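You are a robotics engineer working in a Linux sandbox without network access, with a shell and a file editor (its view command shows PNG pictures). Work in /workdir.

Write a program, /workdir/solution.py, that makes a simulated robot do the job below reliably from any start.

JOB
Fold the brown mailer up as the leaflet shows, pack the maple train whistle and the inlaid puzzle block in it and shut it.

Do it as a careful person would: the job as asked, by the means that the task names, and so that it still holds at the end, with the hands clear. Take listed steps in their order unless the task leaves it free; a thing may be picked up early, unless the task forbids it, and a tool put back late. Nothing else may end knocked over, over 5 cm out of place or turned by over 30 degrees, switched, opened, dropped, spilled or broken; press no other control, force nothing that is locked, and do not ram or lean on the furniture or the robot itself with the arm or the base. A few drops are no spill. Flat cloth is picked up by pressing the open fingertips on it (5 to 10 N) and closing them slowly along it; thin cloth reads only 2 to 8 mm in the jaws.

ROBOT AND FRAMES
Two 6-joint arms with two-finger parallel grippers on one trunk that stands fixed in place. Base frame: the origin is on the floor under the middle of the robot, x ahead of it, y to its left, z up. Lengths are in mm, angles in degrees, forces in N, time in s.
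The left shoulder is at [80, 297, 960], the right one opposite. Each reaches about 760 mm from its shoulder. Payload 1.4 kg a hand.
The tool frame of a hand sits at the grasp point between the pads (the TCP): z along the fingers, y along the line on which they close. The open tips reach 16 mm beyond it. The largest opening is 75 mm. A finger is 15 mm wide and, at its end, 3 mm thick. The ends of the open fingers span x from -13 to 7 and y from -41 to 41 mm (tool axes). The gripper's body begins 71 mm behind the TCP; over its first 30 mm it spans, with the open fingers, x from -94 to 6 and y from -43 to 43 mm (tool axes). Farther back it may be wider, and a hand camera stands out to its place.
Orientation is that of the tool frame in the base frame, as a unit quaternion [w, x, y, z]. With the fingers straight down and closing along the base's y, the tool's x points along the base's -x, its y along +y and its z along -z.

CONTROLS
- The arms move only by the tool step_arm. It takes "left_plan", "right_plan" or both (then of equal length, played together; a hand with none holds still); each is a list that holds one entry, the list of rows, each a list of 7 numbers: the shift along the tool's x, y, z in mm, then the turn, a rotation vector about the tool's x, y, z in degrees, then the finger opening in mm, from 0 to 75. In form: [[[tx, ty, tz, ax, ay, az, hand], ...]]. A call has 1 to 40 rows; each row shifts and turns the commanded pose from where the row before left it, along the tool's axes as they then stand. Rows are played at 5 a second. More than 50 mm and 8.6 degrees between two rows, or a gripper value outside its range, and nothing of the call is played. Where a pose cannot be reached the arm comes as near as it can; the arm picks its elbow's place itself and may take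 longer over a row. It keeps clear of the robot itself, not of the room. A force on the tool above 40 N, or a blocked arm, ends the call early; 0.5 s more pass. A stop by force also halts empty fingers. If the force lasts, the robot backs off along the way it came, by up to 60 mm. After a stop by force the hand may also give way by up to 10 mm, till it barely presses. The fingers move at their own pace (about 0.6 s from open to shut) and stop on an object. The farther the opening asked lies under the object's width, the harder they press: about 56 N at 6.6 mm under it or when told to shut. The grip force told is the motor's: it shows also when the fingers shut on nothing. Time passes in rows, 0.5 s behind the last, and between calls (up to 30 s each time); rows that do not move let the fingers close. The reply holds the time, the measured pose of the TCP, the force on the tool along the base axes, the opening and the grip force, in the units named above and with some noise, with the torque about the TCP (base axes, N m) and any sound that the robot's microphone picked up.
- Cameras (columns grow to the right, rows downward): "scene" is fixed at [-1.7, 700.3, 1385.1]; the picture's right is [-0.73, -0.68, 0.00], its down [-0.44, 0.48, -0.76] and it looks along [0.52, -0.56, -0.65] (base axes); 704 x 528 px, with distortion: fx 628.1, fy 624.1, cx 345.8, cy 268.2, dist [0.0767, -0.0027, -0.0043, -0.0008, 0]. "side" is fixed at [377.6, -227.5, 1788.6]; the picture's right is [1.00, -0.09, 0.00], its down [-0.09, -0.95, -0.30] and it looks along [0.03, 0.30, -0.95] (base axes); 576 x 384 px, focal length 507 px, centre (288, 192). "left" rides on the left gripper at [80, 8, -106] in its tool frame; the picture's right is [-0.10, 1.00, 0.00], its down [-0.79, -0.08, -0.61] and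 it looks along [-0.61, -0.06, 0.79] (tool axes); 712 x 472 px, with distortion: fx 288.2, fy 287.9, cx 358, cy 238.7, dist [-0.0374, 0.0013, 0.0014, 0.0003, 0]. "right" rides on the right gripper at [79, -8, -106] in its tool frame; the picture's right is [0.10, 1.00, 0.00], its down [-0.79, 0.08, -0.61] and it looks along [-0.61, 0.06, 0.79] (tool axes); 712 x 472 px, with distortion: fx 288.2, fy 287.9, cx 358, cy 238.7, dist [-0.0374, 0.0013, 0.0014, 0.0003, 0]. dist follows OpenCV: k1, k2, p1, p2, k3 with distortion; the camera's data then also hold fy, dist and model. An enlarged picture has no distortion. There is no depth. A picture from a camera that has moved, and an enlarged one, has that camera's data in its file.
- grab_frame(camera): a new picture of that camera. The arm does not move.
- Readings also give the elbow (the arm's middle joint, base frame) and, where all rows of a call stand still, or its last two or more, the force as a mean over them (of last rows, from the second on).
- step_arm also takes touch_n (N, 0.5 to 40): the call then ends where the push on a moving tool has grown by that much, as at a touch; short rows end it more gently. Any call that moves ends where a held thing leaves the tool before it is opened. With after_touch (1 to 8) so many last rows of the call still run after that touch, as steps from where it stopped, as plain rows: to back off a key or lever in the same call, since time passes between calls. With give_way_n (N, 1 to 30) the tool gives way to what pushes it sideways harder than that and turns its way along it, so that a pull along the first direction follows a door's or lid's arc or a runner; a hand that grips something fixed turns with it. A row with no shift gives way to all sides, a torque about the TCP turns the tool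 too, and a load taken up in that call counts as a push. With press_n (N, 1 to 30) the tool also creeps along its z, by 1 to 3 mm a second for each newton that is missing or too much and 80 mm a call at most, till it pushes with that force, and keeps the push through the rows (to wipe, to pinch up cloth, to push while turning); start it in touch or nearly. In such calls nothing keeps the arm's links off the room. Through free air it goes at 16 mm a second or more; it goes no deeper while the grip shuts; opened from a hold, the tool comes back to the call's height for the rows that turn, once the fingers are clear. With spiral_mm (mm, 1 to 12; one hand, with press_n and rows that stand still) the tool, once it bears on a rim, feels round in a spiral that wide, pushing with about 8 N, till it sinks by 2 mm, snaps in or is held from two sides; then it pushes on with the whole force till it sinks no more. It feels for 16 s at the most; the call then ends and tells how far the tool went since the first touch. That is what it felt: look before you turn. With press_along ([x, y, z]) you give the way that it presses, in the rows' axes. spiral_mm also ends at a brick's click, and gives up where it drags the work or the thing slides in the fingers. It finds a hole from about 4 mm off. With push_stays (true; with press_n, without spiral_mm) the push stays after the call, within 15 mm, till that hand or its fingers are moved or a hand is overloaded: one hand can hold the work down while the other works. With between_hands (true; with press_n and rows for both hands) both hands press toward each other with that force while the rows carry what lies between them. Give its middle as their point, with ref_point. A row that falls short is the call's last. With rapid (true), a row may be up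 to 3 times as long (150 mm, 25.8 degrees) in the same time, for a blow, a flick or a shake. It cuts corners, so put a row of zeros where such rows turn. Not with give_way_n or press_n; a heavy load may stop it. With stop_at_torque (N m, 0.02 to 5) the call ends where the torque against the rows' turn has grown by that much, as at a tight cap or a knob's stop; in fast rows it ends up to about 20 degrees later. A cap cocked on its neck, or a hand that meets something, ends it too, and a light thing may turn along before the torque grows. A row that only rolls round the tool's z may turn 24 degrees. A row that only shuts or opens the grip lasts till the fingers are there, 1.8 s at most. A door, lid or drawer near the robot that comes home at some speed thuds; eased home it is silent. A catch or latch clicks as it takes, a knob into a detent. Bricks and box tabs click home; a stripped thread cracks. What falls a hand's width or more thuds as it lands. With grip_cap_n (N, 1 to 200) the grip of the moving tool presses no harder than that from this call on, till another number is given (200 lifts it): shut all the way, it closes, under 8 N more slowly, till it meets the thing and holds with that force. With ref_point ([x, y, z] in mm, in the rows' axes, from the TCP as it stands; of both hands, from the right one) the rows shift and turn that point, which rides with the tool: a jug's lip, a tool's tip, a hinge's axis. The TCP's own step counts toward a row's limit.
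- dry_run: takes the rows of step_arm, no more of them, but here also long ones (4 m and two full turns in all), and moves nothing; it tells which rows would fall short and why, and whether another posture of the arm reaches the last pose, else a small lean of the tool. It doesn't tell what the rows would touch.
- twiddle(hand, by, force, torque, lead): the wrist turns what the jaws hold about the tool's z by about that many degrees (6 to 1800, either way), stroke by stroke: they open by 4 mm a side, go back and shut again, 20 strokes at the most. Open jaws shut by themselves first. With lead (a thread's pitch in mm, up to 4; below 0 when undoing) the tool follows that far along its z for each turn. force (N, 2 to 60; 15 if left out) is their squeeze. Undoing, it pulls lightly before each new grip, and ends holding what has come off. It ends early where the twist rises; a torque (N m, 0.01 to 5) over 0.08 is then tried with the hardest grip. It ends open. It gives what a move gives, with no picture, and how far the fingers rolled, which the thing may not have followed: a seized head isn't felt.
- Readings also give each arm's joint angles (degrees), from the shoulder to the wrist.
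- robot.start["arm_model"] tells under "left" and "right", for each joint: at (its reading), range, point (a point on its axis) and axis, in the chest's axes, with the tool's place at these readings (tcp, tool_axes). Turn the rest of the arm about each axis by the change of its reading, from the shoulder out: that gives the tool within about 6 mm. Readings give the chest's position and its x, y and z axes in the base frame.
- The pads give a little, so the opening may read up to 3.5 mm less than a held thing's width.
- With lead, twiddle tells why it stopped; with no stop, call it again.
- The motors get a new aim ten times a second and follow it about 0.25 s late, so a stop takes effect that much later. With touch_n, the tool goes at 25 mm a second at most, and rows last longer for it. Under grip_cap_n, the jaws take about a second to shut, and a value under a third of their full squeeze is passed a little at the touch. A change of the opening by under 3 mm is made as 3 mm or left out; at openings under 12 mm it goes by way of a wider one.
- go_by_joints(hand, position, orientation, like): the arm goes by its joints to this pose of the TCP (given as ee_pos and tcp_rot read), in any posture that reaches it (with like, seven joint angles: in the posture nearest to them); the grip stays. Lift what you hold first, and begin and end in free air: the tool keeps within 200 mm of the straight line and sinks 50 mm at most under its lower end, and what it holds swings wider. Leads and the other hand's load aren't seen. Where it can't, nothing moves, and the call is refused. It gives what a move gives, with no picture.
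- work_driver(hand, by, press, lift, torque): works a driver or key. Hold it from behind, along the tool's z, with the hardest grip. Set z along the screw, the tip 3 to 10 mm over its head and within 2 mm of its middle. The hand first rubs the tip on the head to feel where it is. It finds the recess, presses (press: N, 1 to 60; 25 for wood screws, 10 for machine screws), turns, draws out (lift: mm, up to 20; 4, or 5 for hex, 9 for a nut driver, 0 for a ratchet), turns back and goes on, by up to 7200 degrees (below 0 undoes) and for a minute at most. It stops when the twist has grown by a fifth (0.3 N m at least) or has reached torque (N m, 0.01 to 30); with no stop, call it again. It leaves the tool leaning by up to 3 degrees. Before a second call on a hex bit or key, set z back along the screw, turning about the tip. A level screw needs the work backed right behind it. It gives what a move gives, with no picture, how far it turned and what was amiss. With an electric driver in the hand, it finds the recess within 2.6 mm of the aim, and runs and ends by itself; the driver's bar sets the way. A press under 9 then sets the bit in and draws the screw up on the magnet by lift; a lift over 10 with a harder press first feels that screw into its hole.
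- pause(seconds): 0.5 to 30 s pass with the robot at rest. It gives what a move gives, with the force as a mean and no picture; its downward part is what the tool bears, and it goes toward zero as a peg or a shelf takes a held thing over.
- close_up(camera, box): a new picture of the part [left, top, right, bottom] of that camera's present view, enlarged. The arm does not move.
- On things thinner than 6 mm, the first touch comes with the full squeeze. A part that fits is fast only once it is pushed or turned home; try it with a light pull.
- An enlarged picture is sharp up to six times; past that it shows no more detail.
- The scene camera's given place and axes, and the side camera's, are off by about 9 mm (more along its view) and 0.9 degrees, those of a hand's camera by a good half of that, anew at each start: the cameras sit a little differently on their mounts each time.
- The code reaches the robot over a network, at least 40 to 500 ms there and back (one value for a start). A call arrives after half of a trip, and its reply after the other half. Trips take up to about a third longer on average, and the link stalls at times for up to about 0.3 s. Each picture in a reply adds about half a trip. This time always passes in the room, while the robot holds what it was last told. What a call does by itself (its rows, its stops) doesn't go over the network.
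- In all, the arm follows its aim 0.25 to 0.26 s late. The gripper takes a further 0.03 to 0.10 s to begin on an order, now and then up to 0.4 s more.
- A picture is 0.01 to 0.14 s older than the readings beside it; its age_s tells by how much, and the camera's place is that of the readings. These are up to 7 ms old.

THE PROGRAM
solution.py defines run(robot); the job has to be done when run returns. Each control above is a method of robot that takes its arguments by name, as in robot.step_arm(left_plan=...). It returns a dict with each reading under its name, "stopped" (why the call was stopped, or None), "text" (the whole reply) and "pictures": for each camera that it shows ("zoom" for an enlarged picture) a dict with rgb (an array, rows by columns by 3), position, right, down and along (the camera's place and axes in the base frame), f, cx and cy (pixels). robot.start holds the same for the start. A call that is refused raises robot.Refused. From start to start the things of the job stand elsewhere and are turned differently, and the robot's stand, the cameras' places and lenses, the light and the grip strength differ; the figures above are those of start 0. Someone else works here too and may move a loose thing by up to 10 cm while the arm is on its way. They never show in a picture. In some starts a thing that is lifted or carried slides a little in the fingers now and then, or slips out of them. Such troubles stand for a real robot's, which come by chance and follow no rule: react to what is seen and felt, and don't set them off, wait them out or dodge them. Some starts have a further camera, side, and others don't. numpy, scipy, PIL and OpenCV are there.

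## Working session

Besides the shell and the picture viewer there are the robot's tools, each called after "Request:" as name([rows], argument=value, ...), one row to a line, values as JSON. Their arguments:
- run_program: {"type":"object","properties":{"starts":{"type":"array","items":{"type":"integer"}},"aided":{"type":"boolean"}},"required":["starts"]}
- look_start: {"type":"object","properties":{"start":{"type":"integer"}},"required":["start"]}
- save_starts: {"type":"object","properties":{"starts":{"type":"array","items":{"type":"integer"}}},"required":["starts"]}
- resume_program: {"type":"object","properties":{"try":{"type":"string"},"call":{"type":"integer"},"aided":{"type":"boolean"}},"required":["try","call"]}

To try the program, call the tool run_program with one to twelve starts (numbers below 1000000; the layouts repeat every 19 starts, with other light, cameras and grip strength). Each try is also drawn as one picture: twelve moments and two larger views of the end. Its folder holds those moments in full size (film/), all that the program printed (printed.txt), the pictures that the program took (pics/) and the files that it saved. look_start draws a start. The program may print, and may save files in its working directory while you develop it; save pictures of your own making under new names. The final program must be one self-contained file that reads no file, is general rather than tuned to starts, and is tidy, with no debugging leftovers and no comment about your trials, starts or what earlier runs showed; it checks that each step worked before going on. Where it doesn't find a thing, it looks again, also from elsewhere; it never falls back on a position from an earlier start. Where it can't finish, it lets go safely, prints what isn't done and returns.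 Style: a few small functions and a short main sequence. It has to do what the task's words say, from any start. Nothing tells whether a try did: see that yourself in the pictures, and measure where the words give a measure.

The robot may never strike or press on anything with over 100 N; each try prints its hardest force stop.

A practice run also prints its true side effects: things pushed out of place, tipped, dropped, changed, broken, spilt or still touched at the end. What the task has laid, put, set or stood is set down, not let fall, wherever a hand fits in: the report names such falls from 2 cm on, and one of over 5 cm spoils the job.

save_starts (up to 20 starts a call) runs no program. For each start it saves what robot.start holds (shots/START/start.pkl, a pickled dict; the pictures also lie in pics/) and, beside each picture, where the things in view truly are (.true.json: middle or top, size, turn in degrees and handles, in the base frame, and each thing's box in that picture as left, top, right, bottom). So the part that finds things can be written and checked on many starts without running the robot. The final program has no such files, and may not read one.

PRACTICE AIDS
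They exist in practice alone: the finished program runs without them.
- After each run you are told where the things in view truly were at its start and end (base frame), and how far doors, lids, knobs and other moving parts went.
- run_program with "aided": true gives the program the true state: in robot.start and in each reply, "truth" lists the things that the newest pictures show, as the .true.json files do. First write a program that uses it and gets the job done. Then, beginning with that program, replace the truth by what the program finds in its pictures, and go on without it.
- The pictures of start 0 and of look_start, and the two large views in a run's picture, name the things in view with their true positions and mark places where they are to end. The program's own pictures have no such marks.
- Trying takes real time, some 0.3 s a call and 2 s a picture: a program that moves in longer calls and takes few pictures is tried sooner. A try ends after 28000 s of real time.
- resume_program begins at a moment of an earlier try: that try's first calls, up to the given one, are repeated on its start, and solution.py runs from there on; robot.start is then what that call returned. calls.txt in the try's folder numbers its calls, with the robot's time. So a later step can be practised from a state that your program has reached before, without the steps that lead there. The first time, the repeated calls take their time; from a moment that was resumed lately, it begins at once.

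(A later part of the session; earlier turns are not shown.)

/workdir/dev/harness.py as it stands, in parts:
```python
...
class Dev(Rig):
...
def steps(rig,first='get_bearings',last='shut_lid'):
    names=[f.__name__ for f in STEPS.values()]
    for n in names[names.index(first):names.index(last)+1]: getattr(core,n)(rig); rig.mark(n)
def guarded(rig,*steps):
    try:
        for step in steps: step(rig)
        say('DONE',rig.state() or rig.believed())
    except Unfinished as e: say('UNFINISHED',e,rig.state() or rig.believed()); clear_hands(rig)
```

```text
truly, at the start (base frame, mm): brown mailer middle [467.0, 205.0, 741.0], turned -58.0 degrees; maple train whistle middle [543.0, -120.0, 752.0], turned 130.0 degrees; brown mailer inside top [470.0, 207.0, 743.0], turned -58.0 degrees; inlaid puzzle block middle [473.0, -172.0, 752.0], turned 123.0 degrees; brown mailer left front ear middle [328.0, 261.0, 741.0], turned to -0.0 degrees (shut 90.0, open 0.0); brown mailer front wall middle [392.0, 158.0, 741.0], turned to 0.0 degrees (shut 90.0, open 0.0); brown mailer left outer wall middle [398.0, 313.0, 741.0], turned to -0.0 degrees (shut 90.0, open 0.0); brown mailer left wall top middle [381.0, 341.0, 741.0], turned to 0.0 degrees (shut 90.0, open 0.0); brown mailer left inner wall middle [364.0, 368.0, 741.0], turned to 0.0 degrees (shut 90.0, open 0.0); brown mailer left back ear middle [476.0, 354.0, 741.0], turned to 0.0 degrees (shut 90.0, open 0.0); brown mailer back wall middle [542.0, 252.0, 741.0], turned to -0.0 degrees (shut 90.0, open 0.0); brown mailer right front ear middle [457.0, 56.0, 741.0], turned to -0.0 degrees (shut 90.0, open 0.0); brown mailer right outer wall middle [535.0, 97.0, 741.0], turned to -0.0 degrees (shut 90.0, open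 0.0); brown mailer left lid wing middle [558.0, 391.0, 741.0], turned to 0.0 degrees (shut 90.0, open 0.0); brown mailer right wall top middle [552.0, 69.0, 741.0], turned to 0.0 degrees (shut 90.0, open 0.0); brown mailer right back ear middle [605.0, 149.0, 741.0], turned to 0.0 degrees (shut 90.0, open 0.0)
truly, at the end (base frame, mm): brown mailer middle [374.0, 73.0, 741.0], turned -90.0 degrees; maple train whistle middle [409.0, 64.0, 751.0], turned 89.0 degrees; brown mailer inside top [378.0, 73.0, 743.0], turned -90.0 degrees; inlaid puzzle block middle [357.0, 51.0, 751.0], turned 91.0 degrees; brown mailer left wall top middle [373.0, 168.0, 801.0], turned to 88.0 degrees (shut 90.0, open 0.0); brown mailer left front ear middle [340.0, 167.0, 770.0], turned to 89.5 degrees (shut 90.0, open 0.0); brown mailer left outer wall middle [373.0, 171.0, 771.0], turned to 89.5 degrees (shut 90.0, open 0.0); brown mailer left inner wall middle [373.0, 164.0, 772.0], turned to 91.3 degrees (shut 90.0, open 0.0); brown mailer left lid wing middle [374.0, 155.0, 777.0], turned to 103.2 degrees (shut 90.0, open 0.0); brown mailer left back ear middle [406.0, 168.0, 769.0], turned to 89.5 degrees (shut 90.0, open 0.0)
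truly, parts that move: brown mailer left front ear turns from 90 (shut) to 0 (open) degrees: -0 at the start, -34.2 to 155.3 on the way, 89.5 at the end; brown mailer front wall turns from 90 (shut) to 0 (open) degrees: 0 at the start, -0.8 to 138.1 on the way, 89.1 at the end; brown mailer left outer wall turns from 90 (shut) to 0 (open) degrees: -0 at the start, -0 to 90.5 on the way, 89.5 at the end; brown mailer left wall top turns from 90 (shut) to 0 (open) degrees: 0 at the start, 0 to 90 on the way, 88 at the end; brown mailer left inner wall turns from 90 (shut) to 0 (open) degrees: 0 at the start, 0 to 109.8 on the way, 91.3 at the end; brown mailer left back ear turns from 90 (shut) to 0 (open) degrees: 0 at the start, -32.1 to 151.8 on the way, 89.5 at the end; brown mailer back wall turns from 90 (shut) to 0 (open) degrees: -0 at the start, -0.3 to 147.3 on the way, 91.3 at the end; brown mailer right front ear turns from 90 (shut) to 0 (open) degrees: -0 at the start, -5 to 160.1 on the way, 89.5 at the end
The mailer is folded, packed and shut.

start 7615: the program ran to its end; ended at 2334 s after 699 calls; force stops 0; side effects: none; picture: runs/088_start7615/film.png
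truly, at the start (base frame, mm): brown mailer middle [418.0, 30.0, 741.0], turned -86.0 degrees; maple train whistle middle [463.0, -294.0, 752.0], turned 124.0 degrees; brown mailer inside top [422.0, 31.0, 743.0], turned -86.0 degrees; inlaid puzzle block middle [389.0, -339.0, 752.0], turned 117.0 degrees; brown mailer left inner wall middle [405.0, 223.0, 741.0], turned to 0.0 degrees (shut 90.0, open 0.0); brown mailer left wall top middle [407.0, 191.0, 741.0], turned to 0.0 degrees (shut 90.0, open 0.0); brown mailer left front ear middle [323.0, 145.0, 741.0], turned to -0.0 degrees (shut 90.0, open 0.0); brown mailer left outer wall middle [409.0, 158.0, 741.0], turned to -0.0 degrees (shut 90.0, open 0.0); order tray middle [425.0, -318.0, 746.0], turned 121.0 degrees; brown mailer left back ear middle [497.0, 157.0, 741.0], turned to 0.0 degrees (shut 90.0, open 0.0)
truly, at the end (base frame, mm): brown mailer middle [380.0, 69.0, 741.0], turned -90.0 degrees; maple train whistle middle [412.0, 64.0, 751.0], turned -89.0 degrees; brown mailer inside top [384.0, 69.0, 743.0], turned -90.0 degrees; inlaid puzzle block middle [361.0, 46.0, 751.0], turned -87.0 degrees; order tray middle [434.0, -312.0, 746.0], turned 121.0 degrees; brown mailer left wall top middle [380.0, 164.0, 800.0], turned to 90.8 degrees (shut 90.0, open 0.0); brown mailer left front ear middle [347.0, 164.0, 770.0], turned to 89.5 degrees (shut 90.0, open 0.0); brown mailer left outer wall middle [380.0, 167.0, 771.0], turned to 89.5 degrees (shut 90.0, open 0.0); brown mailer left inner wall middle [380.0, 160.0, 771.0], turned to 88.5 degrees (shut 90.0, open 0.0); brown mailer left lid wing middle [380.0, 151.0, 777.0], turned to 103.2 degrees (shut 90.0, open 0.0); brown mailer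 left back ear middle [412.0, 164.0, 769.0], turned to 89.5 degrees (shut 90.0, open 0.0)
truly, parts that move: brown mailer left inner wall turns from 90 (shut) to 0 (open) degrees: 0 at the start, 0 to 108.4 on the way, 88.5 at the end; brown mailer left wall top turns from 90 (shut) to 0 (open) degrees: 0 at the start, 0 to 92.7 on the way, 90.8 at the end; brown mailer left front ear turns from 90 (shut) to 0 (open) degrees: -0 at the start, -34.5 to 154.1 on the way, 89.5 at the end; brown mailer left outer wall turns from 90 (shut) to 0 (open) degrees: -0 at the start, -0 to 90.5 on the way, 89.5 at the end; brown mailer left back ear turns from 90 (shut) to 0 (open) degrees: 0 at the start, -33.1 to 156.7 on the way, 89.5 at the end; brown mailer front wall turns from 90 (shut) to 0 (open) degrees: 0 at the start, -1.2 to 137.2 on the way, 89.4 at the end; brown mailer back wall turns from 90 (shut) to 0 (open) degrees: -0 at the start, -0.2 to 148 on the way, 90.9 at the end; brown mailer left lid wing turns from 90 (shut) to 0 (open) degrees: 0 at the start, -0.5 to 172 on the way, 103.2 at the end
The mailer is folded, packed and shut.

start 7602: the program ran to its end; ended at 2177 s after 665 calls; force stops 0; side effects: none; picture: runs/088_start7602/film.png
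truly, at the start (base frame, mm): brown mailer middle [371.0, 273.0, 741.0], turned -82.0 degrees; maple train whistle middle [478.0, -200.0, 752.0], turned -73.0 degrees; brown mailer inside top [375.0, 273.0, 743.0], turned -82.0 degrees; inlaid puzzle block middle [562.0, -179.0, 752.0], turned -80.0 degrees; brown mailer front wall middle [283.0, 261.0, 741.0], turned to 0.0 degrees (shut 90.0, open 0.0); brown mailer right front ear middle [301.0, 141.0, 741.0], turned to -0.0 degrees (shut 90.0, open 0.0); brown mailer right outer wall middle [388.0, 146.0, 741.0], turned to -0.0 degrees (shut 90.0, open 0.0); brown mailer right wall top middle [393.0, 114.0, 741.0], turned to 0.0 degrees (shut 90.0, open 0.0); brown mailer back wall middle [459.0, 285.0, 741.0], turned to -0.0 degrees (shut 90.0, open 0.0); brown mailer right inner wall middle [397.0, 82.0, 741.0], turned to 0.0 degrees (shut 90.0, open 0.0); brown mailer right back ear middle [474.0, 165.0, 741.0], turned to 0.0 degrees (shut 90.0, open 0.0); brown mailer left front ear middle [268.0, 381.0, 741.0], turned to -0.0 degrees (shut 90.0, open 0.0); brown mailer left outer wall middle [353.0, 400.0, 741.0], turned to -0.0 degrees (shut 90.0, open 0.0); brown mailer left wall top middle [349.0, 432.0, 741.0], turned to 0.0 degrees (shut 90.0, open 0.0); brown mailer left back ear middle [441.0, 405.0, 741.0], turned to 0.0 degrees (shut 90.0, open 0.0); brown mailer lid middle [545.0, 297.0, 741.0], turned to -0.0 degrees (shut 90.0, open 0.0)
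truly, at the end (base frame, mm): brown mailer middle [377.0, 79.0, 741.0], turned -92.0 degrees; maple train whistle middle [408.0, 69.0, 751.0], turned -91.0 degrees; inlaid puzzle block middle [355.0, 46.0, 751.0], turned -90.0 degrees; brown mailer left wall top middle [380.0, 174.0, 801.0], turned to 88.3 degrees (shut 90.0, open 0.0); brown mailer left front ear middle [347.0, 175.0, 770.0], turned to 89.5 degrees (shut 90.0, open 0.0); brown mailer left outer wall middle [380.0, 177.0, 771.0], turned to 89.5 degrees (shut 90.0, open 0.0); brown mailer left inner wall middle [380.0, 170.0, 772.0], turned to 91.0 degrees (shut 90.0, open 0.0); brown mailer left lid wing middle [379.0, 161.0, 777.0], turned to 103.2 degrees (shut 90.0, open 0.0); brown mailer left back ear middle [412.0, 173.0, 769.0], turned to 89.5 degrees (shut 90.0, open 0.0)
truly, parts that move: brown mailer front wall turns from 90 (shut) to 0 (open) degrees: 0 at the start, -1.6 to 137.8 on the way, 89.1 at the end; brown mailer right front ear turns from 90 (shut) to 0 (open) degrees: -0 at the start, -4.5 to 156.9 on the way, 89.5 at the end; brown mailer right outer wall turns from 90 (shut) to 0 (open) degrees: -0 at the start, -0 to 90.5 on the way, 89.5 at the end; brown mailer right wall top turns from 90 (shut) to 0 (open) degrees: 0 at the start, 0 to 93.8 on the way, 92 at the end; brown mailer back wall turns from 90 (shut) to 0 (open) degrees: -0 at the start, -0 to 147.1 on the way, 91.3 at the end; brown mailer right inner wall turns from 90 (shut) to 0 (open) degrees: 0 at the start, 0 to 107.3 on the way, 87.3 at the end; brown mailer right back ear turns from 90 (shut) to 0 (open) degrees: 0 at the start, -26.6 to 159 on the way, 89.5 at the end; brown mailer left front ear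 turns from 90 (shut) to 0 (open) degrees: -0 at the start, -34.5 to 155.5 on the way, 89.5 at the end
The mailer is folded, packed and shut.

start 7604: the program ran to its end; ended at 2460 s after 694 calls; force stops 0; side effects: none; picture: runs/088_start7604/film.png
truly, at the start (base frame, mm): brown mailer middle [332.0, 276.0, 741.0], turned -74.0 degrees; maple train whistle middle [468.0, -176.0, 752.0], turned -11.0 degrees; brown mailer inside top [336.0, 277.0, 743.0], turned -74.0 degrees; inlaid puzzle block middle [489.0, -92.0, 752.0], turned -18.0 degrees; brown mailer front wall middle [248.0, 251.0, 741.0], turned to 0.0 degrees (shut 90.0, open 0.0); brown mailer back wall middle [418.0, 300.0, 741.0], turned to -0.0 degrees (shut 90.0, open 0.0); brown mailer left outer wall middle [297.0, 399.0, 741.0], turned to -0.0 degrees (shut 90.0, open 0.0); brown mailer left front ear middle [215.0, 368.0, 741.0], turned to -0.0 degrees (shut 90.0, open 0.0); brown mailer right outer wall middle [368.0, 153.0, 741.0], turned to -0.0 degrees (shut 90.0, open 0.0); brown mailer left back ear middle [383.0, 416.0, 741.0], turned to 0.0 degrees (shut 90.0, open 0.0); brown mailer left wall top middle [288.0, 430.0, 741.0], turned to 0.0 degrees (shut 90.0, open 0.0); brown mailer right front ear middle [282.0, 135.0, 741.0], turned to -0.0 degrees (shut 90.0, open 0.0); brown mailer right back ear middle [450.0, 184.0, 741.0], turned to 0.0 degrees (shut 90.0, open 0.0); brown mailer right wall top middle [377.0, 121.0, 741.0], turned to 0.0 degrees (shut 90.0, open 0.0); brown mailer left inner wall middle [279.0, 461.0, 741.0], turned to 0.0 degrees (shut 90.0, open 0.0); brown mailer lid middle [501.0, 324.0, 741.0], turned to -0.0 degrees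 (shut 90.0, open 0.0)
truly, at the end (base frame, mm): brown mailer middle [390.0, 112.0, 741.0], turned -88.0 degrees; maple train whistle middle [422.0, 111.0, 751.0], turned 92.0 degrees; brown mailer inside top [394.0, 112.0, 743.0], turned -88.0 degrees; inlaid puzzle block middle [368.0, 88.0, 751.0], turned 92.0 degrees; brown mailer left wall top middle [386.0, 207.0, 801.0], turned to 88.3 degrees (shut 90.0, open 0.0); brown mailer left front ear middle [353.0, 206.0, 770.0], turned to 89.5 degrees (shut 90.0, open 0.0); brown mailer left outer wall middle [386.0, 211.0, 771.0], turned to 89.5 degrees (shut 90.0, open 0.0); brown mailer left inner wall middle [387.0, 204.0, 772.0], turned to 91.0 degrees (shut 90.0, open 0.0); brown mailer left lid wing middle [387.0, 194.0, 777.0], turned to 103.2 degrees (shut 90.0, open 0.0); brown mailer left back ear middle [419.0, 209.0, 769.0], turned to 89.5 degrees (shut 90.0, open 0.0); brown mailer front wall middle [331.0, 110.0, 771.0], turned to 89.1 degrees (shut 90.0, open 0.0); brown mailer tuck flap middle [334.0, 110.0, 770.0], turned to 88.6 degrees (shut 90.0, open 0.0); brown mailer lid middle [390.0, 112.0, 798.0], turned to 91.0 degrees (shut 90.0, open 0.0)
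truly, parts that move: brown mailer front wall turns from 90 (shut) to 0 (open) degrees: 0 at the start, -0.7 to 137.5 on the way, 89.1 at the end; brown mailer back wall turns from 90 (shut) to 0 (open) degrees: -0 at the start, -0 to 143.8 on the way, 91.3 at the end; brown mailer left outer wall turns from 90 (shut) to 0 (open) degrees: -0 at the start, -0 to 90.6 on the way, 89.5 at the end; brown mailer left front ear turns from 90 (shut) to 0 (open) degrees: -0 at the start, -35 to 160.6 on the way, 89.5 at the end; brown mailer right outer wall turns from 90 (shut) to 0 (open) degrees: -0 at the start, -0.1 to 90.5 on the way, 89.5 at the end; brown mailer left back ear turns from 90 (shut) to 0 (open) degrees: 0 at the start, -17 to 151.4 on the way, 89.5 at the end; brown mailer left wall top turns from 90 (shut) to 0 (open) degrees: 0 at the start, -0.3 to 90.3 on the way, 88.3 at the end; brown mailer right front ear turns from 90 (shut) to 0 (open) degrees: -0 at the start, -4.1 to 162.8 on the way, 89.5 at the end
The mailer is folded, packed and shut.

start 7606: the program ran to its end; ended at 2365 s after 711 calls; force stops 1, the hardest at 40 N; side effects: none; picture: runs/088_start7606/film.png
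truly, at the start (base frame, mm): brown mailer middle [397.0, 57.0, 741.0], turned -103.0 degrees; maple train whistle middle [540.0, -360.0, 752.0], turned -71.0 degrees; brown mailer inside top [401.0, 56.0, 743.0], turned -103.0 degrees; inlaid puzzle block middle [623.0, -336.0, 752.0], turned -78.0 degrees; brown mailer front wall middle [311.0, 76.0, 741.0], turned to 0.0 degrees (shut 90.0, open 0.0); brown mailer right front ear middle [285.0, -42.0, 741.0], turned to -0.0 degrees (shut 90.0, open 0.0); brown mailer left front ear middle [340.0, 194.0, 741.0], turned to -0.0 degrees (shut 90.0, open 0.0); brown mailer right outer wall middle [369.0, -68.0, 741.0], turned to -0.0 degrees (shut 90.0, open 0.0); brown mailer left outer wall middle [426.0, 181.0, 741.0], turned to -0.0 degrees (shut 90.0, open 0.0); brown mailer right wall top middle [361.0, -100.0, 741.0], turned to 0.0 degrees (shut 90.0, open 0.0); brown mailer back wall middle [484.0, 37.0, 741.0], turned to -0.0 degrees (shut 90.0, open 0.0); brown mailer right inner wall middle [354.0, -132.0, 741.0], turned to 0.0 degrees (shut 90.0, open 0.0); brown mailer left wall top middle [434.0, 213.0, 741.0], turned to 0.0 degrees (shut 90.0, open 0.0); brown mailer right back ear middle [455.0, -81.0, 741.0], turned to 0.0 degrees (shut 90.0, open 0.0); brown mailer left inner wall middle [441.0, 245.0, 741.0], turned to 0.0 degrees (shut 90.0, open 0.0); brown mailer left back ear middle [510.0, 155.0, 741.0], turned to 0.0 degrees (shut 90.0, open 0.0)
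truly, at the end (base frame, mm): brown mailer middle [393.0, 59.0, 741.0], turned -87.0 degrees; maple train whistle middle [428.0, 54.0, 751.0], turned -86.0 degrees; brown mailer inside top [397.0, 59.0, 743.0], turned -87.0 degrees; inlaid puzzle block middle [378.0, 29.0, 751.0], turned -88.0 degrees; brown mailer left wall top middle [389.0, 154.0, 801.0], turned to 88.7 degrees (shut 90.0, open 0.0); brown mailer left front ear middle [356.0, 152.0, 770.0], turned to 89.5 degrees (shut 90.0, open 0.0); brown mailer left outer wall middle [389.0, 157.0, 771.0], turned to 89.5 degrees (shut 90.0, open 0.0); brown mailer left inner wall middle [389.0, 150.0, 772.0], turned to 90.6 degrees (shut 90.0, open 0.0); brown mailer left lid wing middle [389.0, 141.0, 777.0], turned to 103.2 degrees (shut 90.0, open 0.0); brown mailer left back ear middle [421.0, 155.0, 769.0], turned to 89.5 degrees (shut 90.0, open 0.0)
truly, parts that move: brown mailer front wall turns from 90 (shut) to 0 (open) degrees: 0 at the start, -1.2 to 147.1 on the way, 89.2 at the end; brown mailer right front ear turns from 90 (shut) to 0 (open) degrees: -0 at the start, -25.9 to 162.6 on the way, 89.5 at the end; brown mailer left front ear turns from 90 (shut) to 0 (open) degrees: -0 at the start, -36.2 to 161.8 on the way, 89.5 at the end; brown mailer right outer wall turns from 90 (shut) to 0 (open) degrees: -0 at the start, -0 to 90.5 on the way, 89.5 at the end; brown mailer left outer wall turns from 90 (shut) to 0 (open) degrees: -0 at the start, -0 to 90.5 on the way, 89.5 at the end; brown mailer right wall top turns from 90 (shut) to 0 (open) degrees: 0 at the start, 0 to 94 on the way, 92 at the end; brown mailer back wall turns from 90 (shut) to 0 (open) degrees: -0 at the start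, -0.1 to 147 on the way, 91.2 at the end; brown mailer right inner wall turns from 90 (shut) to 0 (open) degrees: 0 at the start, 0 to 110.5 on the way, 87.3 at the end
The mailer is folded, packed and shut.

start 7609: the program ran to its end; ended at 2241 s after 702 calls; force stops 0; side effects: none; picture: runs/088_start7609/film.png
truly, at the start (base frame, mm): brown mailer middle [409.0, 166.0, 741.0], turned -82.0 degrees; maple train whistle middle [441.0, -247.0, 752.0], turned -82.0 degrees; brown mailer inside top [413.0, 167.0, 743.0], turned -82.0 degrees; inlaid puzzle block middle [528.0, -239.0, 752.0], turned -89.0 degrees; brown mailer front wall middle [322.0, 154.0, 741.0], turned to 0.0 degrees (shut 90.0, open 0.0); brown mailer right front ear middle [340.0, 34.0, 741.0], turned to -0.0 degrees (shut 90.0, open 0.0); brown mailer left front ear middle [305.0, 274.0, 741.0], turned to -0.0 degrees (shut 90.0, open 0.0); brown mailer right outer wall middle [427.0, 40.0, 741.0], turned to -0.0 degrees (shut 90.0, open 0.0); brown mailer left outer wall middle [390.0, 293.0, 741.0], turned to -0.0 degrees (shut 90.0, open 0.0); brown mailer right wall top middle [432.0, 7.0, 741.0], turned to 0.0 degrees (shut 90.0, open 0.0); brown mailer back wall middle [497.0, 179.0, 741.0], turned to -0.0 degrees (shut 90.0, open 0.0); brown mailer left wall top middle [386.0, 326.0, 741.0], turned to 0.0 degrees (shut 90.0, open 0.0); brown mailer right inner wall middle [437.0, -25.0, 741.0], turned to 0.0 degrees (shut 90.0, open 0.0); brown mailer right back ear middle [513.0, 59.0, 741.0], turned to 0.0 degrees (shut 90.0, open 0.0); brown mailer left inner wall middle [381.0, 357.0, 741.0], turned to 0.0 degrees (shut 90.0, open 0.0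); brown mailer left back ear middle [478.0, 299.0, 741.0], turned to 0.0 degrees (shut 90.0, open 0.0)
truly, at the end (base frame, mm): brown mailer middle [368.0, 68.0, 741.0], turned -90.0 degrees; maple train whistle middle [402.0, 63.0, 751.0], turned -88.0 degrees; inlaid puzzle block middle [350.0, 39.0, 751.0], turned -88.0 degrees; brown mailer left wall top middle [368.0, 164.0, 801.0], turned to 88.4 degrees (shut 90.0, open 0.0); brown mailer left front ear middle [335.0, 163.0, 770.0], turned to 89.5 degrees (shut 90.0, open 0.0); brown mailer left outer wall middle [368.0, 167.0, 771.0], turned to 89.5 degrees (shut 90.0, open 0.0); brown mailer left inner wall middle [368.0, 160.0, 772.0], turned to 90.9 degrees (shut 90.0, open 0.0); brown mailer left lid wing middle [368.0, 150.0, 777.0], turned to 103.2 degrees (shut 90.0, open 0.0); brown mailer left back ear middle [400.0, 164.0, 769.0], turned to 89.5 degrees (shut 90.0, open 0.0)
truly, parts that move: brown mailer front wall turns from 90 (shut) to 0 (open) degrees: 0 at the start, -1.1 to 137.7 on the way, 89.2 at the end; brown mailer right front ear turns from 90 (shut) to 0 (open) degrees: -0 at the start, -4.4 to 159.2 on the way, 89.5 at the end; brown mailer left front ear turns from 90 (shut) to 0 (open) degrees: -0 at the start, -35.1 to 154.5 on the way, 89.5 at the end; brown mailer right outer wall turns from 90 (shut) to 0 (open) degrees: -0 at the start, -0 to 90.5 on the way, 89.5 at the end; brown mailer left outer wall turns from 90 (shut) to 0 (open) degrees: -0 at the start, -0 to 90.5 on the way, 89.5 at the end; brown mailer right wall top turns from 90 (shut) to 0 (open) degrees: 0 at the start, 0 to 94.1 on the way, 92.2 at the end; brown mailer back wall turns from 90 (shut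) to 0 (open) degrees: -0 at the start, -0.7 to 147 on the way, 91.2 at the end; brown mailer left wall top turns from 90 (shut) to 0 (open) degrees: 0 at the start, -0.1 to 90.5 on the way, 88.4 at the end
The mailer is folded, packed and shut.

start 7612: the program ran to its end; ended at 2231 s after 697 calls; force stops 0; side effects: none; picture: runs/088_start7612/film.png
truly, at the start (base frame, mm): brown mailer middle [367.0, 205.0, 741.0], turned -111.0 degrees; maple train whistle middle [352.0, -146.0, 752.0], turned -132.0 degrees; brown mailer inside top [371.0, 203.0, 743.0], turned -111.0 degrees; inlaid puzzle block middle [413.0, -207.0, 752.0], turned -139.0 degrees; brown mailer front wall middle [285.0, 236.0, 741.0], turned to 0.0 degrees (shut 90.0, open 0.0); brown mailer left front ear middle [329.0, 349.0, 741.0], turned to -0.0 degrees (shut 90.0, open 0.0); brown mailer left outer wall middle [413.0, 324.0, 741.0], turned to -0.0 degrees (shut 90.0, open 0.0); brown mailer right front ear middle [243.0, 123.0, 741.0], turned to -0.0 degrees (shut 90.0, open 0.0); brown mailer back wall middle [450.0, 173.0, 741.0], turned to -0.0 degrees (shut 90.0, open 0.0); brown mailer right outer wall middle [322.0, 85.0, 741.0], turned to -0.0 degrees (shut 90.0, open 0.0); brown mailer left wall top middle [425.0, 355.0, 741.0], turned to 0.0 degrees (shut 90.0, open 0.0); brown mailer left back ear middle [492.0, 287.0, 741.0], turned to 0.0 degrees (shut 90.0, open 0.0); brown mailer right wall top middle [310.0, 54.0, 741.0], turned to 0.0 degrees (shut 90.0, open 0.0); brown mailer left inner wall middle [436.0, 385.0, 741.0], turned to 0.0 degrees (shut 90.0, open 0.0); brown mailer right back ear middle [406.0, 60.0, 741.0], turned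 to 0.0 degrees (shut 90.0, open 0.0); brown mailer right inner wall middle [298.0, 24.0, 741.0], turned to 0.0 degrees (shut 90.0, open 0.0)
truly, at the end (base frame, mm): brown mailer middle [375.0, 93.0, 741.0], turned -89.0 degrees; maple train whistle middle [411.0, 90.0, 751.0], turned -89.0 degrees; brown mailer inside top [379.0, 93.0, 743.0], turned -89.0 degrees; inlaid puzzle block middle [361.0, 66.0, 751.0], turned -90.0 degrees; brown mailer left wall top middle [374.0, 188.0, 801.0], turned to 88.2 degrees (shut 90.0, open 0.0); brown mailer left front ear middle [340.0, 188.0, 770.0], turned to 89.5 degrees (shut 90.0, open 0.0); brown mailer left outer wall middle [374.0, 192.0, 771.0], turned to 89.5 degrees (shut 90.0, open 0.0); brown mailer left inner wall middle [374.0, 185.0, 772.0], turned to 91.1 degrees (shut 90.0, open 0.0); brown mailer left lid wing middle [374.0, 175.0, 777.0], turned to 103.3 degrees (shut 90.0, open 0.0); brown mailer left back ear middle [406.0, 189.0, 769.0], turned to 89.5 degrees (shut 90.0, open 0.0); order tray middle [381.0, -171.0, 746.0], turned -135.0 degrees; brown mailer front wall middle [316.0, 92.0, 771.0], turned to 89.1 degrees (shut 90.0, open 0.0); brown mailer tuck flap middle [319.0, 92.0, 770.0], turned to 88.5 degrees (shut 90.0, open 0.0); brown mailer lid middle [376.0, 93.0, 798.0], turned to 91.0 degrees (shut 90.0, open 0.0)
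truly, parts that move: brown mailer front wall turns from 90 (shut) to 0 (open) degrees: 0 at the start, -1.1 to 136.8 on the way, 89.1 at the end; brown mailer left front ear turns from 90 (shut) to 0 (open) degrees: -0 at the start, -34.9 to 160.7 on the way, 89.5 at the end; brown mailer left outer wall turns from 90 (shut) to 0 (open) degrees: -0 at the start, -0 to 90.5 on the way, 89.5 at the end; brown mailer right front ear turns from 90 (shut) to 0 (open) degrees: -0 at the start, -3.1 to 161.4 on the way, 89.5 at the end; brown mailer back wall turns from 90 (shut) to 0 (open) degrees: -0 at the start, -0.4 to 147.7 on the way, 91.3 at the end; brown mailer right outer wall turns from 90 (shut) to 0 (open) degrees: -0 at the start, -0.1 to 90.5 on the way, 89.5 at the end; brown mailer left wall top turns from 90 (shut) to 0 (open) degrees: 0 at the start, -0.1 to 89.8 on the way, 88.2 at the end; brown mailer left back ear turns from 90 (shut) to 0 (open) degrees: 0 at the start, -31.9 to 159.2 on the way, 89.5 at the end
The mailer is folded, packed and shut.

start 7613: the program ran to its end; ended at 1476 s after 421 calls; force stops 0; side effects: none; picture: runs/088_start7613/film.png
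truly, at the start (base frame, mm): brown mailer middle [299.0, 222.0, 741.0], turned -95.0 degrees; maple train whistle middle [495.0, -179.0, 752.0], turned 46.0 degrees; brown mailer inside top [303.0, 221.0, 743.0], turned -95.0 degrees; inlaid puzzle block middle [436.0, -115.0, 752.0], turned 39.0 degrees; brown mailer back wall middle [387.0, 213.0, 741.0], turned to -0.0 degrees (shut 90.0, open 0.0); brown mailer front wall middle [211.0, 230.0, 741.0], turned to -0.0 degrees (shut 90.0, open 0.0); brown mailer left outer wall middle [311.0, 349.0, 741.0], turned to -0.0 degrees (shut 90.0, open 0.0); brown mailer left back ear middle [397.0, 334.0, 741.0], turned to 0.0 degrees (shut 90.0, open 0.0); brown mailer right outer wall middle [287.0, 94.0, 741.0], turned to -0.0 degrees (shut 90.0, open 0.0); brown mailer left wall top middle [314.0, 382.0, 741.0], turned to 0.0 degrees (shut 90.0, open 0.0); brown mailer left front ear middle [223.0, 350.0, 741.0], turned to -0.0 degrees (shut 90.0, open 0.0); brown mailer right back ear middle [374.0, 93.0, 741.0], turned to 0.0 degrees (shut 90.0, open 0.0); brown mailer lid middle [473.0, 205.0, 741.0], turned to -0.0 degrees (shut 90.0, open 0.0); brown mailer right front ear middle [200.0, 109.0, 741.0], turned to -0.0 degrees (shut 90.0, open 0.0); brown mailer right wall top middle [283.0, 62.0, 741.0], turned to 0.0 degrees (shut 90.0, open 0.0); brown mailer left inner wall middle [317.0, 414.0, 741.0], turned to 0.0 degrees (shut 90.0, open 0.0)
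truly, at the end (base frame, mm): brown mailer middle [330.0, 204.0, 741.0], turned -79.0 degrees; maple train whistle middle [496.0, -181.0, 752.0], turned 45.0 degrees; brown mailer inside top [334.0, 205.0, 743.0], turned -79.0 degrees; inlaid puzzle block middle [437.0, -117.0, 752.0], turned 38.0 degrees; brown mailer left inner wall middle [292.0, 394.0, 742.0], turned to 0.0 degrees (shut 90.0, open 0.0); brown mailer left wall top middle [298.0, 362.0, 742.0], turned to 0.7 degrees (shut 90.0, open 0.0); brown mailer left front ear middle [221.0, 306.0, 742.0], turned to 1.0 degrees (shut 90.0, open 0.0); brown mailer left outer wall middle [305.0, 330.0, 742.0], turned to 0.1 degrees (shut 90.0, open 0.0); brown mailer left back ear middle [376.0, 332.0, 771.0], turned to 33.3 degrees (shut 90.0, open 0.0); brown mailer left lid wing middle [453.0, 339.0, 819.0], turned to 0.7 degrees (shut 90.0, open 0.0); brown mailer front wall middle [243.0, 187.0, 742.0], turned to 0.1 degrees (shut 90.0, open 0.0); brown mailer lid middle [473.0, 233.0, 819.0], turned to 0.2 degrees (shut 90.0, open 0.0); brown mailer back wall middle [409.0, 220.0, 761.0], turned to 41.3 degrees (shut 90.0, open 0.0); brown mailer tuck flap middle [534.0, 245.0, 874.0], turned to 0.1 degrees (shut 90.0, open 0.0)
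truly, parts that move: brown mailer back wall turns from 90 (shut) to 0 (open) degrees: -0 at the start, -0.4 to 82.9 on the way, 41.3 at the end; brown mailer front wall turns from 90 (shut) to 0 (open) degrees: -0 at the start, -0 to 0.1 on the way, 0.1 at the end; brown mailer left outer wall turns from 90 (shut) to 0 (open) degrees: -0 at the start, -0 to 6.5 on the way, 0.1 at the end; brown mailer left back ear turns from 90 (shut) to 0 (open) degrees: 0 at the start, 0 to 74.3 on the way, 33.3 at the end; brown mailer right outer wall turns from 90 (shut) to 0 (open) degrees: -0 at the start, -0.3 to 0.9 on the way, 0.6 at the end; brown mailer left wall top turns from 90 (shut) to 0 (open) degrees: 0 at the start, 0 to 2.7 on the way, 0.7 at the end; brown mailer left front ear turns from 90 (shut) to 0 (open) degrees: -0 at the start, -0 to 5.8 on the way, 1 at the end; brown mailer right back ear turns from 90 (shut) to 0 (open) degrees: 0 at the start, 0 to 0.5 on the way, 0.5 at the end
Stopped, because the back wall does not stand. Not done: raise the back and front walls, fold the ears in, roll the side walls over, pack the whistle and the block, bend the lid's wings and tuck, shut the lid.

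start 7614: the program ran to its end; ended at 2368 s after 713 calls; force stops 0; side effects: none; picture: runs/088_start7614/film.png
truly, at the start (base frame, mm): brown mailer middle [303.0, 160.0, 741.0], turned -83.0 degrees; maple train whistle middle [448.0, -312.0, 752.0], turned -37.0 degrees; brown mailer inside top [307.0, 161.0, 743.0], turned -83.0 degrees; inlaid puzzle block middle [504.0, -246.0, 752.0], turned -44.0 degrees; brown mailer right front ear middle [230.0, 30.0, 741.0], turned to -0.0 degrees (shut 90.0, open 0.0); brown mailer front wall middle [215.0, 150.0, 741.0], turned to -0.0 degrees (shut 90.0, open 0.0); brown mailer right outer wall middle [318.0, 33.0, 741.0], turned to -0.0 degrees (shut 90.0, open 0.0); brown mailer right wall top middle [322.0, 0.0, 741.0], turned to 0.0 degrees (shut 90.0, open 0.0); brown mailer right inner wall middle [325.0, -32.0, 741.0], turned to 0.0 degrees (shut 90.0, open 0.0); brown mailer right back ear middle [404.0, 50.0, 741.0], turned to 0.0 degrees (shut 90.0, open 0.0); brown mailer back wall middle [391.0, 171.0, 741.0], turned to -0.0 degrees (shut 90.0, open 0.0); brown mailer left front ear middle [202.0, 270.0, 741.0], turned to -0.0 degrees (shut 90.0, open 0.0); brown mailer left outer wall middle [288.0, 287.0, 741.0], turned to -0.0 degrees (shut 90.0, open 0.0); brown mailer left wall top middle [284.0, 320.0, 741.0], turned to 0.0 degrees (shut 90.0, open 0.0); brown mailer left back ear middle [375.0, 291.0, 741.0], turned to 0.0 degrees (shut 90.0, open 0.0); brown mailer right lid wing middle [491.0, 73.0, 741.0], turned to 0.0 degrees (shut 90.0, open 0.0)
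truly, at the end (base frame, mm): brown mailer middle [376.0, 70.0, 741.0], turned -89.0 degrees; maple train whistle middle [414.0, 63.0, 751.0], turned 94.0 degrees; inlaid puzzle block middle [364.0, 38.0, 751.0], turned 92.0 degrees; brown mailer left wall top middle [374.0, 165.0, 801.0], turned to 90.2 degrees (shut 90.0, open 0.0); brown mailer left front ear middle [341.0, 164.0, 770.0], turned to 89.5 degrees (shut 90.0, open 0.0); brown mailer left outer wall middle [374.0, 168.0, 771.0], turned to 89.5 degrees (shut 90.0, open 0.0); brown mailer left inner wall middle [375.0, 161.0, 771.0], turned to 89.1 degrees (shut 90.0, open 0.0); brown mailer left lid wing middle [375.0, 152.0, 777.0], turned to 103.2 degrees (shut 90.0, open 0.0); order tray middle [479.0, -275.0, 746.0], turned -40.0 degrees; brown mailer left back ear middle [407.0, 165.0, 769.0], turned to 89.5 degrees (shut 90.0, open 0.0)
truly, parts that move: brown mailer right front ear turns from 90 (shut) to 0 (open) degrees: -0 at the start, -4.6 to 158.7 on the way, 89.5 at the end; brown mailer front wall turns from 90 (shut) to 0 (open) degrees: -0 at the start, -0.6 to 137.9 on the way, 89.2 at the end; brown mailer right outer wall turns from 90 (shut) to 0 (open) degrees: -0 at the start, -0.3 to 90.5 on the way, 89.5 at the end; brown mailer right wall top turns from 90 (shut) to 0 (open) degrees: 0 at the start, 0 to 93.8 on the way, 91.8 at the end; brown mailer right inner wall turns from 90 (shut) to 0 (open) degrees: 0 at the start, 0 to 109.5 on the way, 87.5 at the end; brown mailer right back ear turns from 90 (shut) to 0 (open) degrees: 0 at the start, -27.8 to 161.6 on the way, 89.5 at the end; brown mailer back wall turns from 90 (shut) to 0 (open) degrees: -0 at the start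, -0 to 147.5 on the way, 91.2 at the end; brown mailer left front ear turns from 90 (shut) to 0 (open) degrees: -0 at the start, -34.5 to 157.1 on the way, 89.5 at the end
The mailer is folded, packed and shut.
```

```bash
cd /workdir; cmp solution.py dev/submitted_088.py && echo same; ls runs/088_start7613; ls runs/088_start7613/film runs/088_start7613/pics | head -30; cat dev/mont.py; grep -n -i "stop" runs/088_start7606/calls.txt | head; sed -n 1,5p runs/088_start7606/calls.txt | cut -c1-200
```

```text
same
calls.txt
film
film.png
pics
printed.txt
solution.py
runs/088_start7613/film:
00_0s.png
01_48s.png
02_127s.png
03_209s.png
04_408s.png
05_571s.png
06_740s.png
07_843s.png
08_999s.png
09_1197s.png
10_1417s.png
11_1476s.png

runs/088_start7613/pics:
000_left.json
000_left.png
000_right.json
000_right.png
000_scene.json
000_scene.png
000_side.json
000_side.png
009_left.json
009_left.png
014_right.json
014_right.png
016_right.json
016_right.png
020_right.json
#!/usr/bin/env python3
"""mont.py [run] [-c cols] [-w width] [-n numbers,..] : montage of the pictures a run took"""
import sys,glob,cv2,numpy as np,argparse,os
ap=argparse.ArgumentParser(); ap.add_argument('run',nargs='?'); ap.add_argument('-c',type=int,default=3); ap.add_argument('-w',type=int,default=528); ap.add_argument('-r',default=None); ap.add_argument('-g',default='pics/*.png'); ap.add_argument('-o',default='m'); ap.add_argument('--gamma',type=float,default=1)
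a=ap.parse_args()
run=sorted(glob.glob('/workdir/runs/*'),key=os.path.getmtime)[-1] if not a.run else glob.glob(f'/workdir/runs/{a.run}*')[0]
fs=[f for f in sorted(glob.glob(run+'/'+a.g)) if not os.path.basename(f).startswith('000_')]
if a.r: fs=eval('fs['+a.r+']') if ':' in a.r else [fs[int(i)] for i in a.r.split(',')]
H=a.w*3//4; ims=[]
for f in fs:
    im=cv2.imread(f); k=min(a.w/im.shape[1],H/im.shape[0]); im=cv2.resize(im,None,fx=k,fy=k,interpolation=cv2.INTER_AREA)
    if a.gamma!=1: im=(255*(im/255.)**a.gamma).astype(np.uint8)
    c=np.zeros((H,a.w,3),np.uint8); c[:im.shape[0],:im.shape[1]]=im[:H,:a.w]; cv2.putText(c,os.path.basename(f)[:-4],(4,16),0,0.55,(0,0,255),2); ims.append(c)
while len(ims)%a.c: ims.append(np.zeros_like(ims[0]))
cv2.imwrite(f'/workdir/my/{a.o}.png',np.vstack([np.hstack(ims[i:i+a.c]) for i in range(0,len(ims),a.c)])); print(run,len(fs))
1 5.1 s step_arm
2 6.1 s go_by_joints
3 10.2 s step_arm
4 11.2 s go_by_joints
5 16.2 s step_arm
```

```bash
cd /workdir; cat > dev/ends.py <<'EOF'
"""ends.py RUN : the last left/right hand pictures of each start of a run"""
import sys,glob,cv2,numpy as np,os
ims=[]
for d in sorted(glob.glob(f'/workdir/runs/{sys.argv[1]}_*')):
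    im=cv2.imread(sorted(glob.glob(d+f'/pics/*_{sys.argv[2] if len(sys.argv)>2 else "left"}.png'))[-1])
    im=cv2.resize(im[40:400,116:596],(360,270),interpolation=cv2.INTER_AREA)
    cv2.putText(im,d.split('start')[-1],(4,18),0,0.6,(0,0,255),2); ims.append(im)
while len(ims)%4: ims.append(np.zeros_like(ims[0]))
cv2.imwrite('/workdir/my/ends.png',np.vstack([np.hstack(ims[i:i+4]) for i in range(0,len(ims),4)]))
EOF
python3 dev/ends.py 088
```

```text
(no output)
```

View /workdir/my/ends.png

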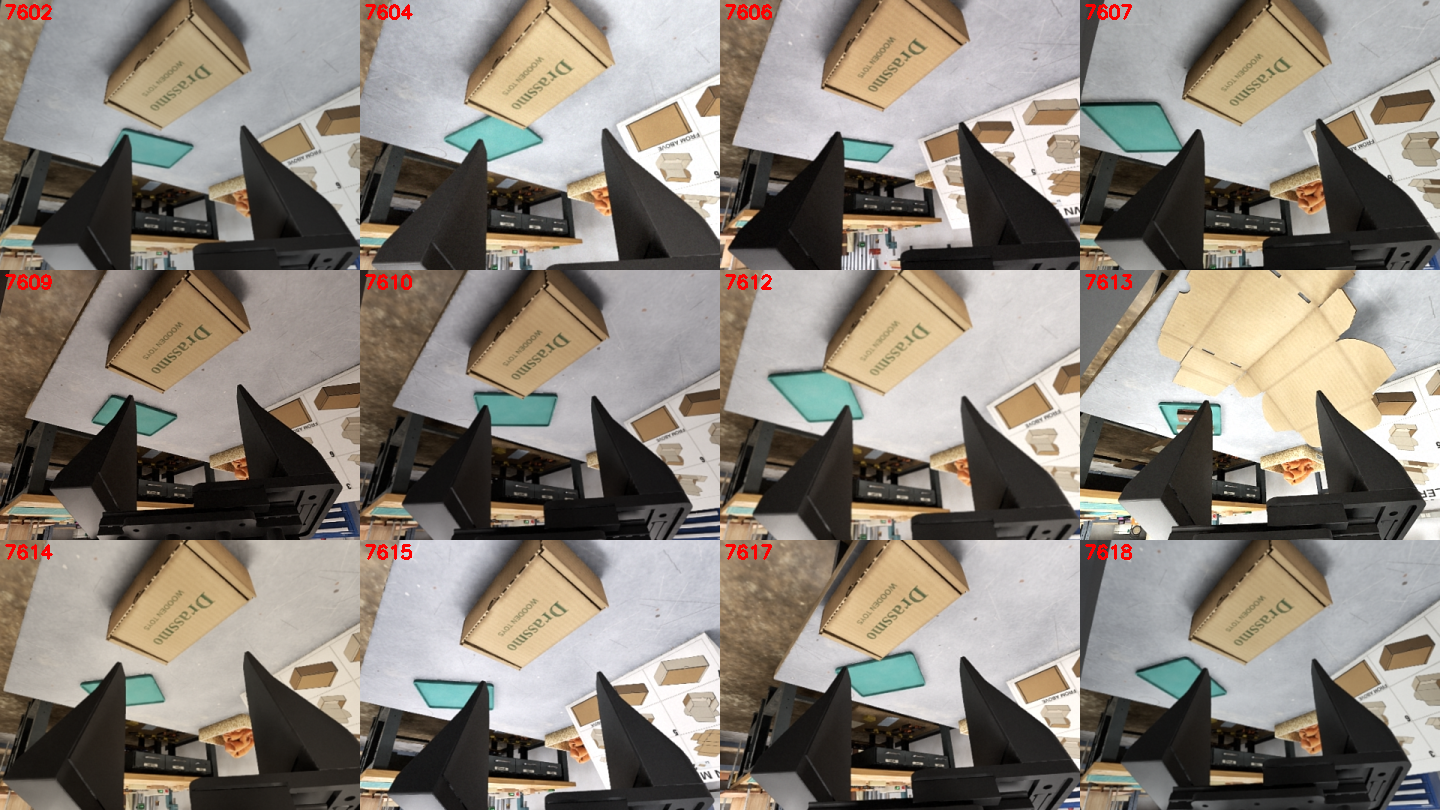

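```bash
cd /workdir; cat > solution.py <<'EOF'
import sys; sys.path.insert(0,'/workdir/dev')
from plan import *
def run(robot): guarded(Dev(robot),lambda r:steps(r,'get_bearings','raise_walls'))
EOF
```

```text
(no output)
```

Request:
run_program(starts=[7613,7606], aided=true)

```text
start 7613: the program ran to its end; ended at 881 s after 236 calls; force stops 0; side effects: none; picture: runs/089_start7613/film.png
truly, at the start (base frame, mm): brown mailer middle [299.0, 222.0, 741.0], turned -95.0 degrees; maple train whistle middle [495.0, -179.0, 752.0], turned 46.0 degrees; brown mailer inside top [303.0, 221.0, 743.0], turned -95.0 degrees; inlaid puzzle block middle [436.0, -115.0, 752.0], turned 39.0 degrees; brown mailer back wall middle [387.0, 213.0, 741.0], turned to -0.0 degrees (shut 90.0, open 0.0); brown mailer front wall middle [211.0, 230.0, 741.0], turned to -0.0 degrees (shut 90.0, open 0.0); brown mailer left outer wall middle [311.0, 349.0, 741.0], turned to -0.0 degrees (shut 90.0, open 0.0); brown mailer left back ear middle [397.0, 334.0, 741.0], turned to 0.0 degrees (shut 90.0, open 0.0); brown mailer right outer wall middle [287.0, 94.0, 741.0], turned to -0.0 degrees (shut 90.0, open 0.0); brown mailer left wall top middle [314.0, 382.0, 741.0], turned to 0.0 degrees (shut 90.0, open 0.0); brown mailer left front ear middle [223.0, 350.0, 741.0], turned to -0.0 degrees (shut 90.0, open 0.0); brown mailer right back ear middle [374.0, 93.0, 741.0], turned to 0.0 degrees (shut 90.0, open 0.0); brown mailer lid middle [473.0, 205.0, 741.0], turned to -0.0 degrees (shut 90.0, open 0.0); brown mailer right front ear middle [200.0, 109.0, 741.0], turned to -0.0 degrees (shut 90.0, open 0.0); brown mailer right wall top middle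 [283.0, 62.0, 741.0], turned to 0.0 degrees (shut 90.0, open 0.0); brown mailer left inner wall middle [317.0, 414.0, 741.0], turned to 0.0 degrees (shut 90.0, open 0.0)
truly, at the end (base frame, mm): brown mailer middle [435.0, 197.0, 741.0], turned -107.0 degrees; maple train whistle middle [496.0, -181.0, 752.0], turned 45.0 degrees; brown mailer inside top [438.0, 196.0, 743.0], turned -107.0 degrees; inlaid puzzle block middle [437.0, -117.0, 752.0], turned 38.0 degrees; brown mailer left front ear middle [408.0, 332.0, 769.0], turned to -2.6 degrees (shut 90.0, open 0.0); brown mailer front wall middle [374.0, 216.0, 770.0], turned to 81.9 degrees (shut 90.0, open 0.0); brown mailer left wall top middle [481.0, 351.0, 742.0], turned to -0.1 degrees (shut 90.0, open 0.0); brown mailer left inner wall middle [491.0, 382.0, 742.0], turned to -0.1 degrees (shut 90.0, open 0.0); brown mailer left outer wall middle [472.0, 320.0, 742.0], turned to 0.2 degrees (shut 90.0, open 0.0); brown mailer left lid wing middle [539.0, 279.0, 858.0], turned to 0.3 degrees (shut 90.0, open 0.0); brown mailer tuck flap middle [519.0, 172.0, 939.0], turned to 0.0 degrees (shut 90.0, open 0.0); brown mailer left back ear middle [532.0, 294.0, 769.0], turned to -4.4 degrees (shut 90.0, open 0.0); brown mailer lid middle [507.0, 175.0, 857.0], turned to 0.4 degrees (shut 90.0, open 0.0); brown mailer right front ear middle [339.0, 100.0, 769.0], turned to -1.1 degrees (shut 90.0, open 0.0); brown mailer back wall middle [495.0, 179.0, 771.0], turned to 81.4 degrees (shut 90.0, open 0.0)
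truly, parts that move: brown mailer back wall turns from 90 (shut) to 0 (open) degrees: -0 at the start, -0.7 to 147.1 on the way, 81.4 at the end; brown mailer front wall turns from 90 (shut) to 0 (open) degrees: -0 at the start, -0.4 to 137.6 on the way, 81.9 at the end; brown mailer left outer wall turns from 90 (shut) to 0 (open) degrees: -0 at the start, -0 to 5.8 on the way, 0.2 at the end; brown mailer left back ear turns from 90 (shut) to 0 (open) degrees: 0 at the start, -30.2 to 75.6 on the way, -4.4 at the end; brown mailer right outer wall turns from 90 (shut) to 0 (open) degrees: -0 at the start, -0 to 0.8 on the way, 0.1 at the end; brown mailer left wall top turns from 90 (shut) to 0 (open) degrees: 0 at the start, -0.1 to 0 on the way, -0.1 at the end; brown mailer left front ear turns from 90 (shut) to 0 (open) degrees: -0 at the start, -34.4 to 56.3 on the way, -2.6 at the end; brown mailer right back ear turns from 90 (shut) to 0 (open) degrees: 0 at the start, -26.9 to 0.9 on the way, -12.8 at the end
DONE F=82 B=81 Lf=-3 Lb=-4 Rb=-13 | [435. 197. -17.] z741 t0

start 7606: the program ran to its end; ended at 660 s after 185 calls; force stops 0; side effects: none; picture: runs/089_start7606/film.png
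truly, at the start (base frame, mm): brown mailer middle [397.0, 57.0, 741.0], turned -103.0 degrees; maple train whistle middle [540.0, -360.0, 752.0], turned -71.0 degrees; brown mailer inside top [401.0, 56.0, 743.0], turned -103.0 degrees; inlaid puzzle block middle [623.0, -336.0, 752.0], turned -78.0 degrees; brown mailer front wall middle [311.0, 76.0, 741.0], turned to 0.0 degrees (shut 90.0, open 0.0); brown mailer right front ear middle [285.0, -42.0, 741.0], turned to -0.0 degrees (shut 90.0, open 0.0); brown mailer left front ear middle [340.0, 194.0, 741.0], turned to -0.0 degrees (shut 90.0, open 0.0); brown mailer right outer wall middle [369.0, -68.0, 741.0], turned to -0.0 degrees (shut 90.0, open 0.0); brown mailer left outer wall middle [426.0, 181.0, 741.0], turned to -0.0 degrees (shut 90.0, open 0.0); brown mailer right wall top middle [361.0, -100.0, 741.0], turned to 0.0 degrees (shut 90.0, open 0.0); brown mailer back wall middle [484.0, 37.0, 741.0], turned to -0.0 degrees (shut 90.0, open 0.0); brown mailer right inner wall middle [354.0, -132.0, 741.0], turned to 0.0 degrees (shut 90.0, open 0.0); brown mailer left wall top middle [434.0, 213.0, 741.0], turned to 0.0 degrees (shut 90.0, open 0.0); brown mailer right back ear middle [455.0, -81.0, 741.0], turned to 0.0 degrees (shut 90.0, open 0.0); brown mailer left inner wall middle [441.0, 245.0, 741.0], turned to 0.0 degrees (shut 90.0, open 0.0); brown mailer left back ear middle [510.0, 155.0, 741.0], turned to 0.0 degrees (shut 90.0, open 0.0)
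truly, at the end (base frame, mm): brown mailer middle [436.0, 166.0, 741.0], turned -107.0 degrees; maple train whistle middle [540.0, -360.0, 752.0], turned -71.0 degrees; brown mailer inside top [439.0, 164.0, 743.0], turned -107.0 degrees; inlaid puzzle block middle [623.0, -336.0, 752.0], turned -78.0 degrees; brown mailer left front ear middle [409.0, 300.0, 769.0], turned to -4.2 degrees (shut 90.0, open 0.0); brown mailer front wall middle [375.0, 184.0, 770.0], turned to 82.0 degrees (shut 90.0, open 0.0); brown mailer left inner wall middle [492.0, 350.0, 742.0], turned to -0.0 degrees (shut 90.0, open 0.0); brown mailer left wall top middle [482.0, 319.0, 742.0], turned to 0.0 degrees (shut 90.0, open 0.0); brown mailer left outer wall middle [473.0, 288.0, 742.0], turned to 0.1 degrees (shut 90.0, open 0.0); brown mailer left lid wing middle [538.0, 248.0, 858.0], turned to 0.2 degrees (shut 90.0, open 0.0); brown mailer tuck flap middle [515.0, 141.0, 940.0], turned to -0.0 degrees (shut 90.0, open 0.0); brown mailer left back ear middle [533.0, 262.0, 769.0], turned to -5.9 degrees (shut 90.0, open 0.0); brown mailer lid middle [506.0, 144.0, 857.0], turned to 0.5 degrees (shut 90.0, open 0.0)
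truly, parts that move: brown mailer front wall turns from 90 (shut) to 0 (open) degrees: 0 at the start, -0.9 to 137.7 on the way, 82 at the end; brown mailer right front ear turns from 90 (shut) to 0 (open) degrees: -0 at the start, -4.3 to 0.8 on the way, -1.1 at the end; brown mailer left front ear turns from 90 (shut) to 0 (open) degrees: -0 at the start, -34.7 to 57.1 on the way, -4.2 at the end; brown mailer right outer wall turns from 90 (shut) to 0 (open) degrees: -0 at the start, -0.1 to 0.9 on the way, 0.1 at the end; brown mailer left outer wall turns from 90 (shut) to 0 (open) degrees: -0 at the start, -0 to 1.2 on the way, 0.1 at the end; brown mailer right wall top turns from 90 (shut) to 0 (open) degrees: 0 at the start, 0 to 0.1 on the way, 0.1 at the end; brown mailer back wall turns from 90 (shut) to 0 (open) degrees: -0 at the start, -0.6 to 147.9 on the way, 82.7 at the end; brown mailer right inner wall turns from 90 (shut) to 0 (open) degrees: 0 at the start, 0 to 0.1 on the way, 0 at the end
DONE F=82 B=83 Lf=-4 Lb=-6 Rb=-14 | [436. 166. -17.] z741 t0
```

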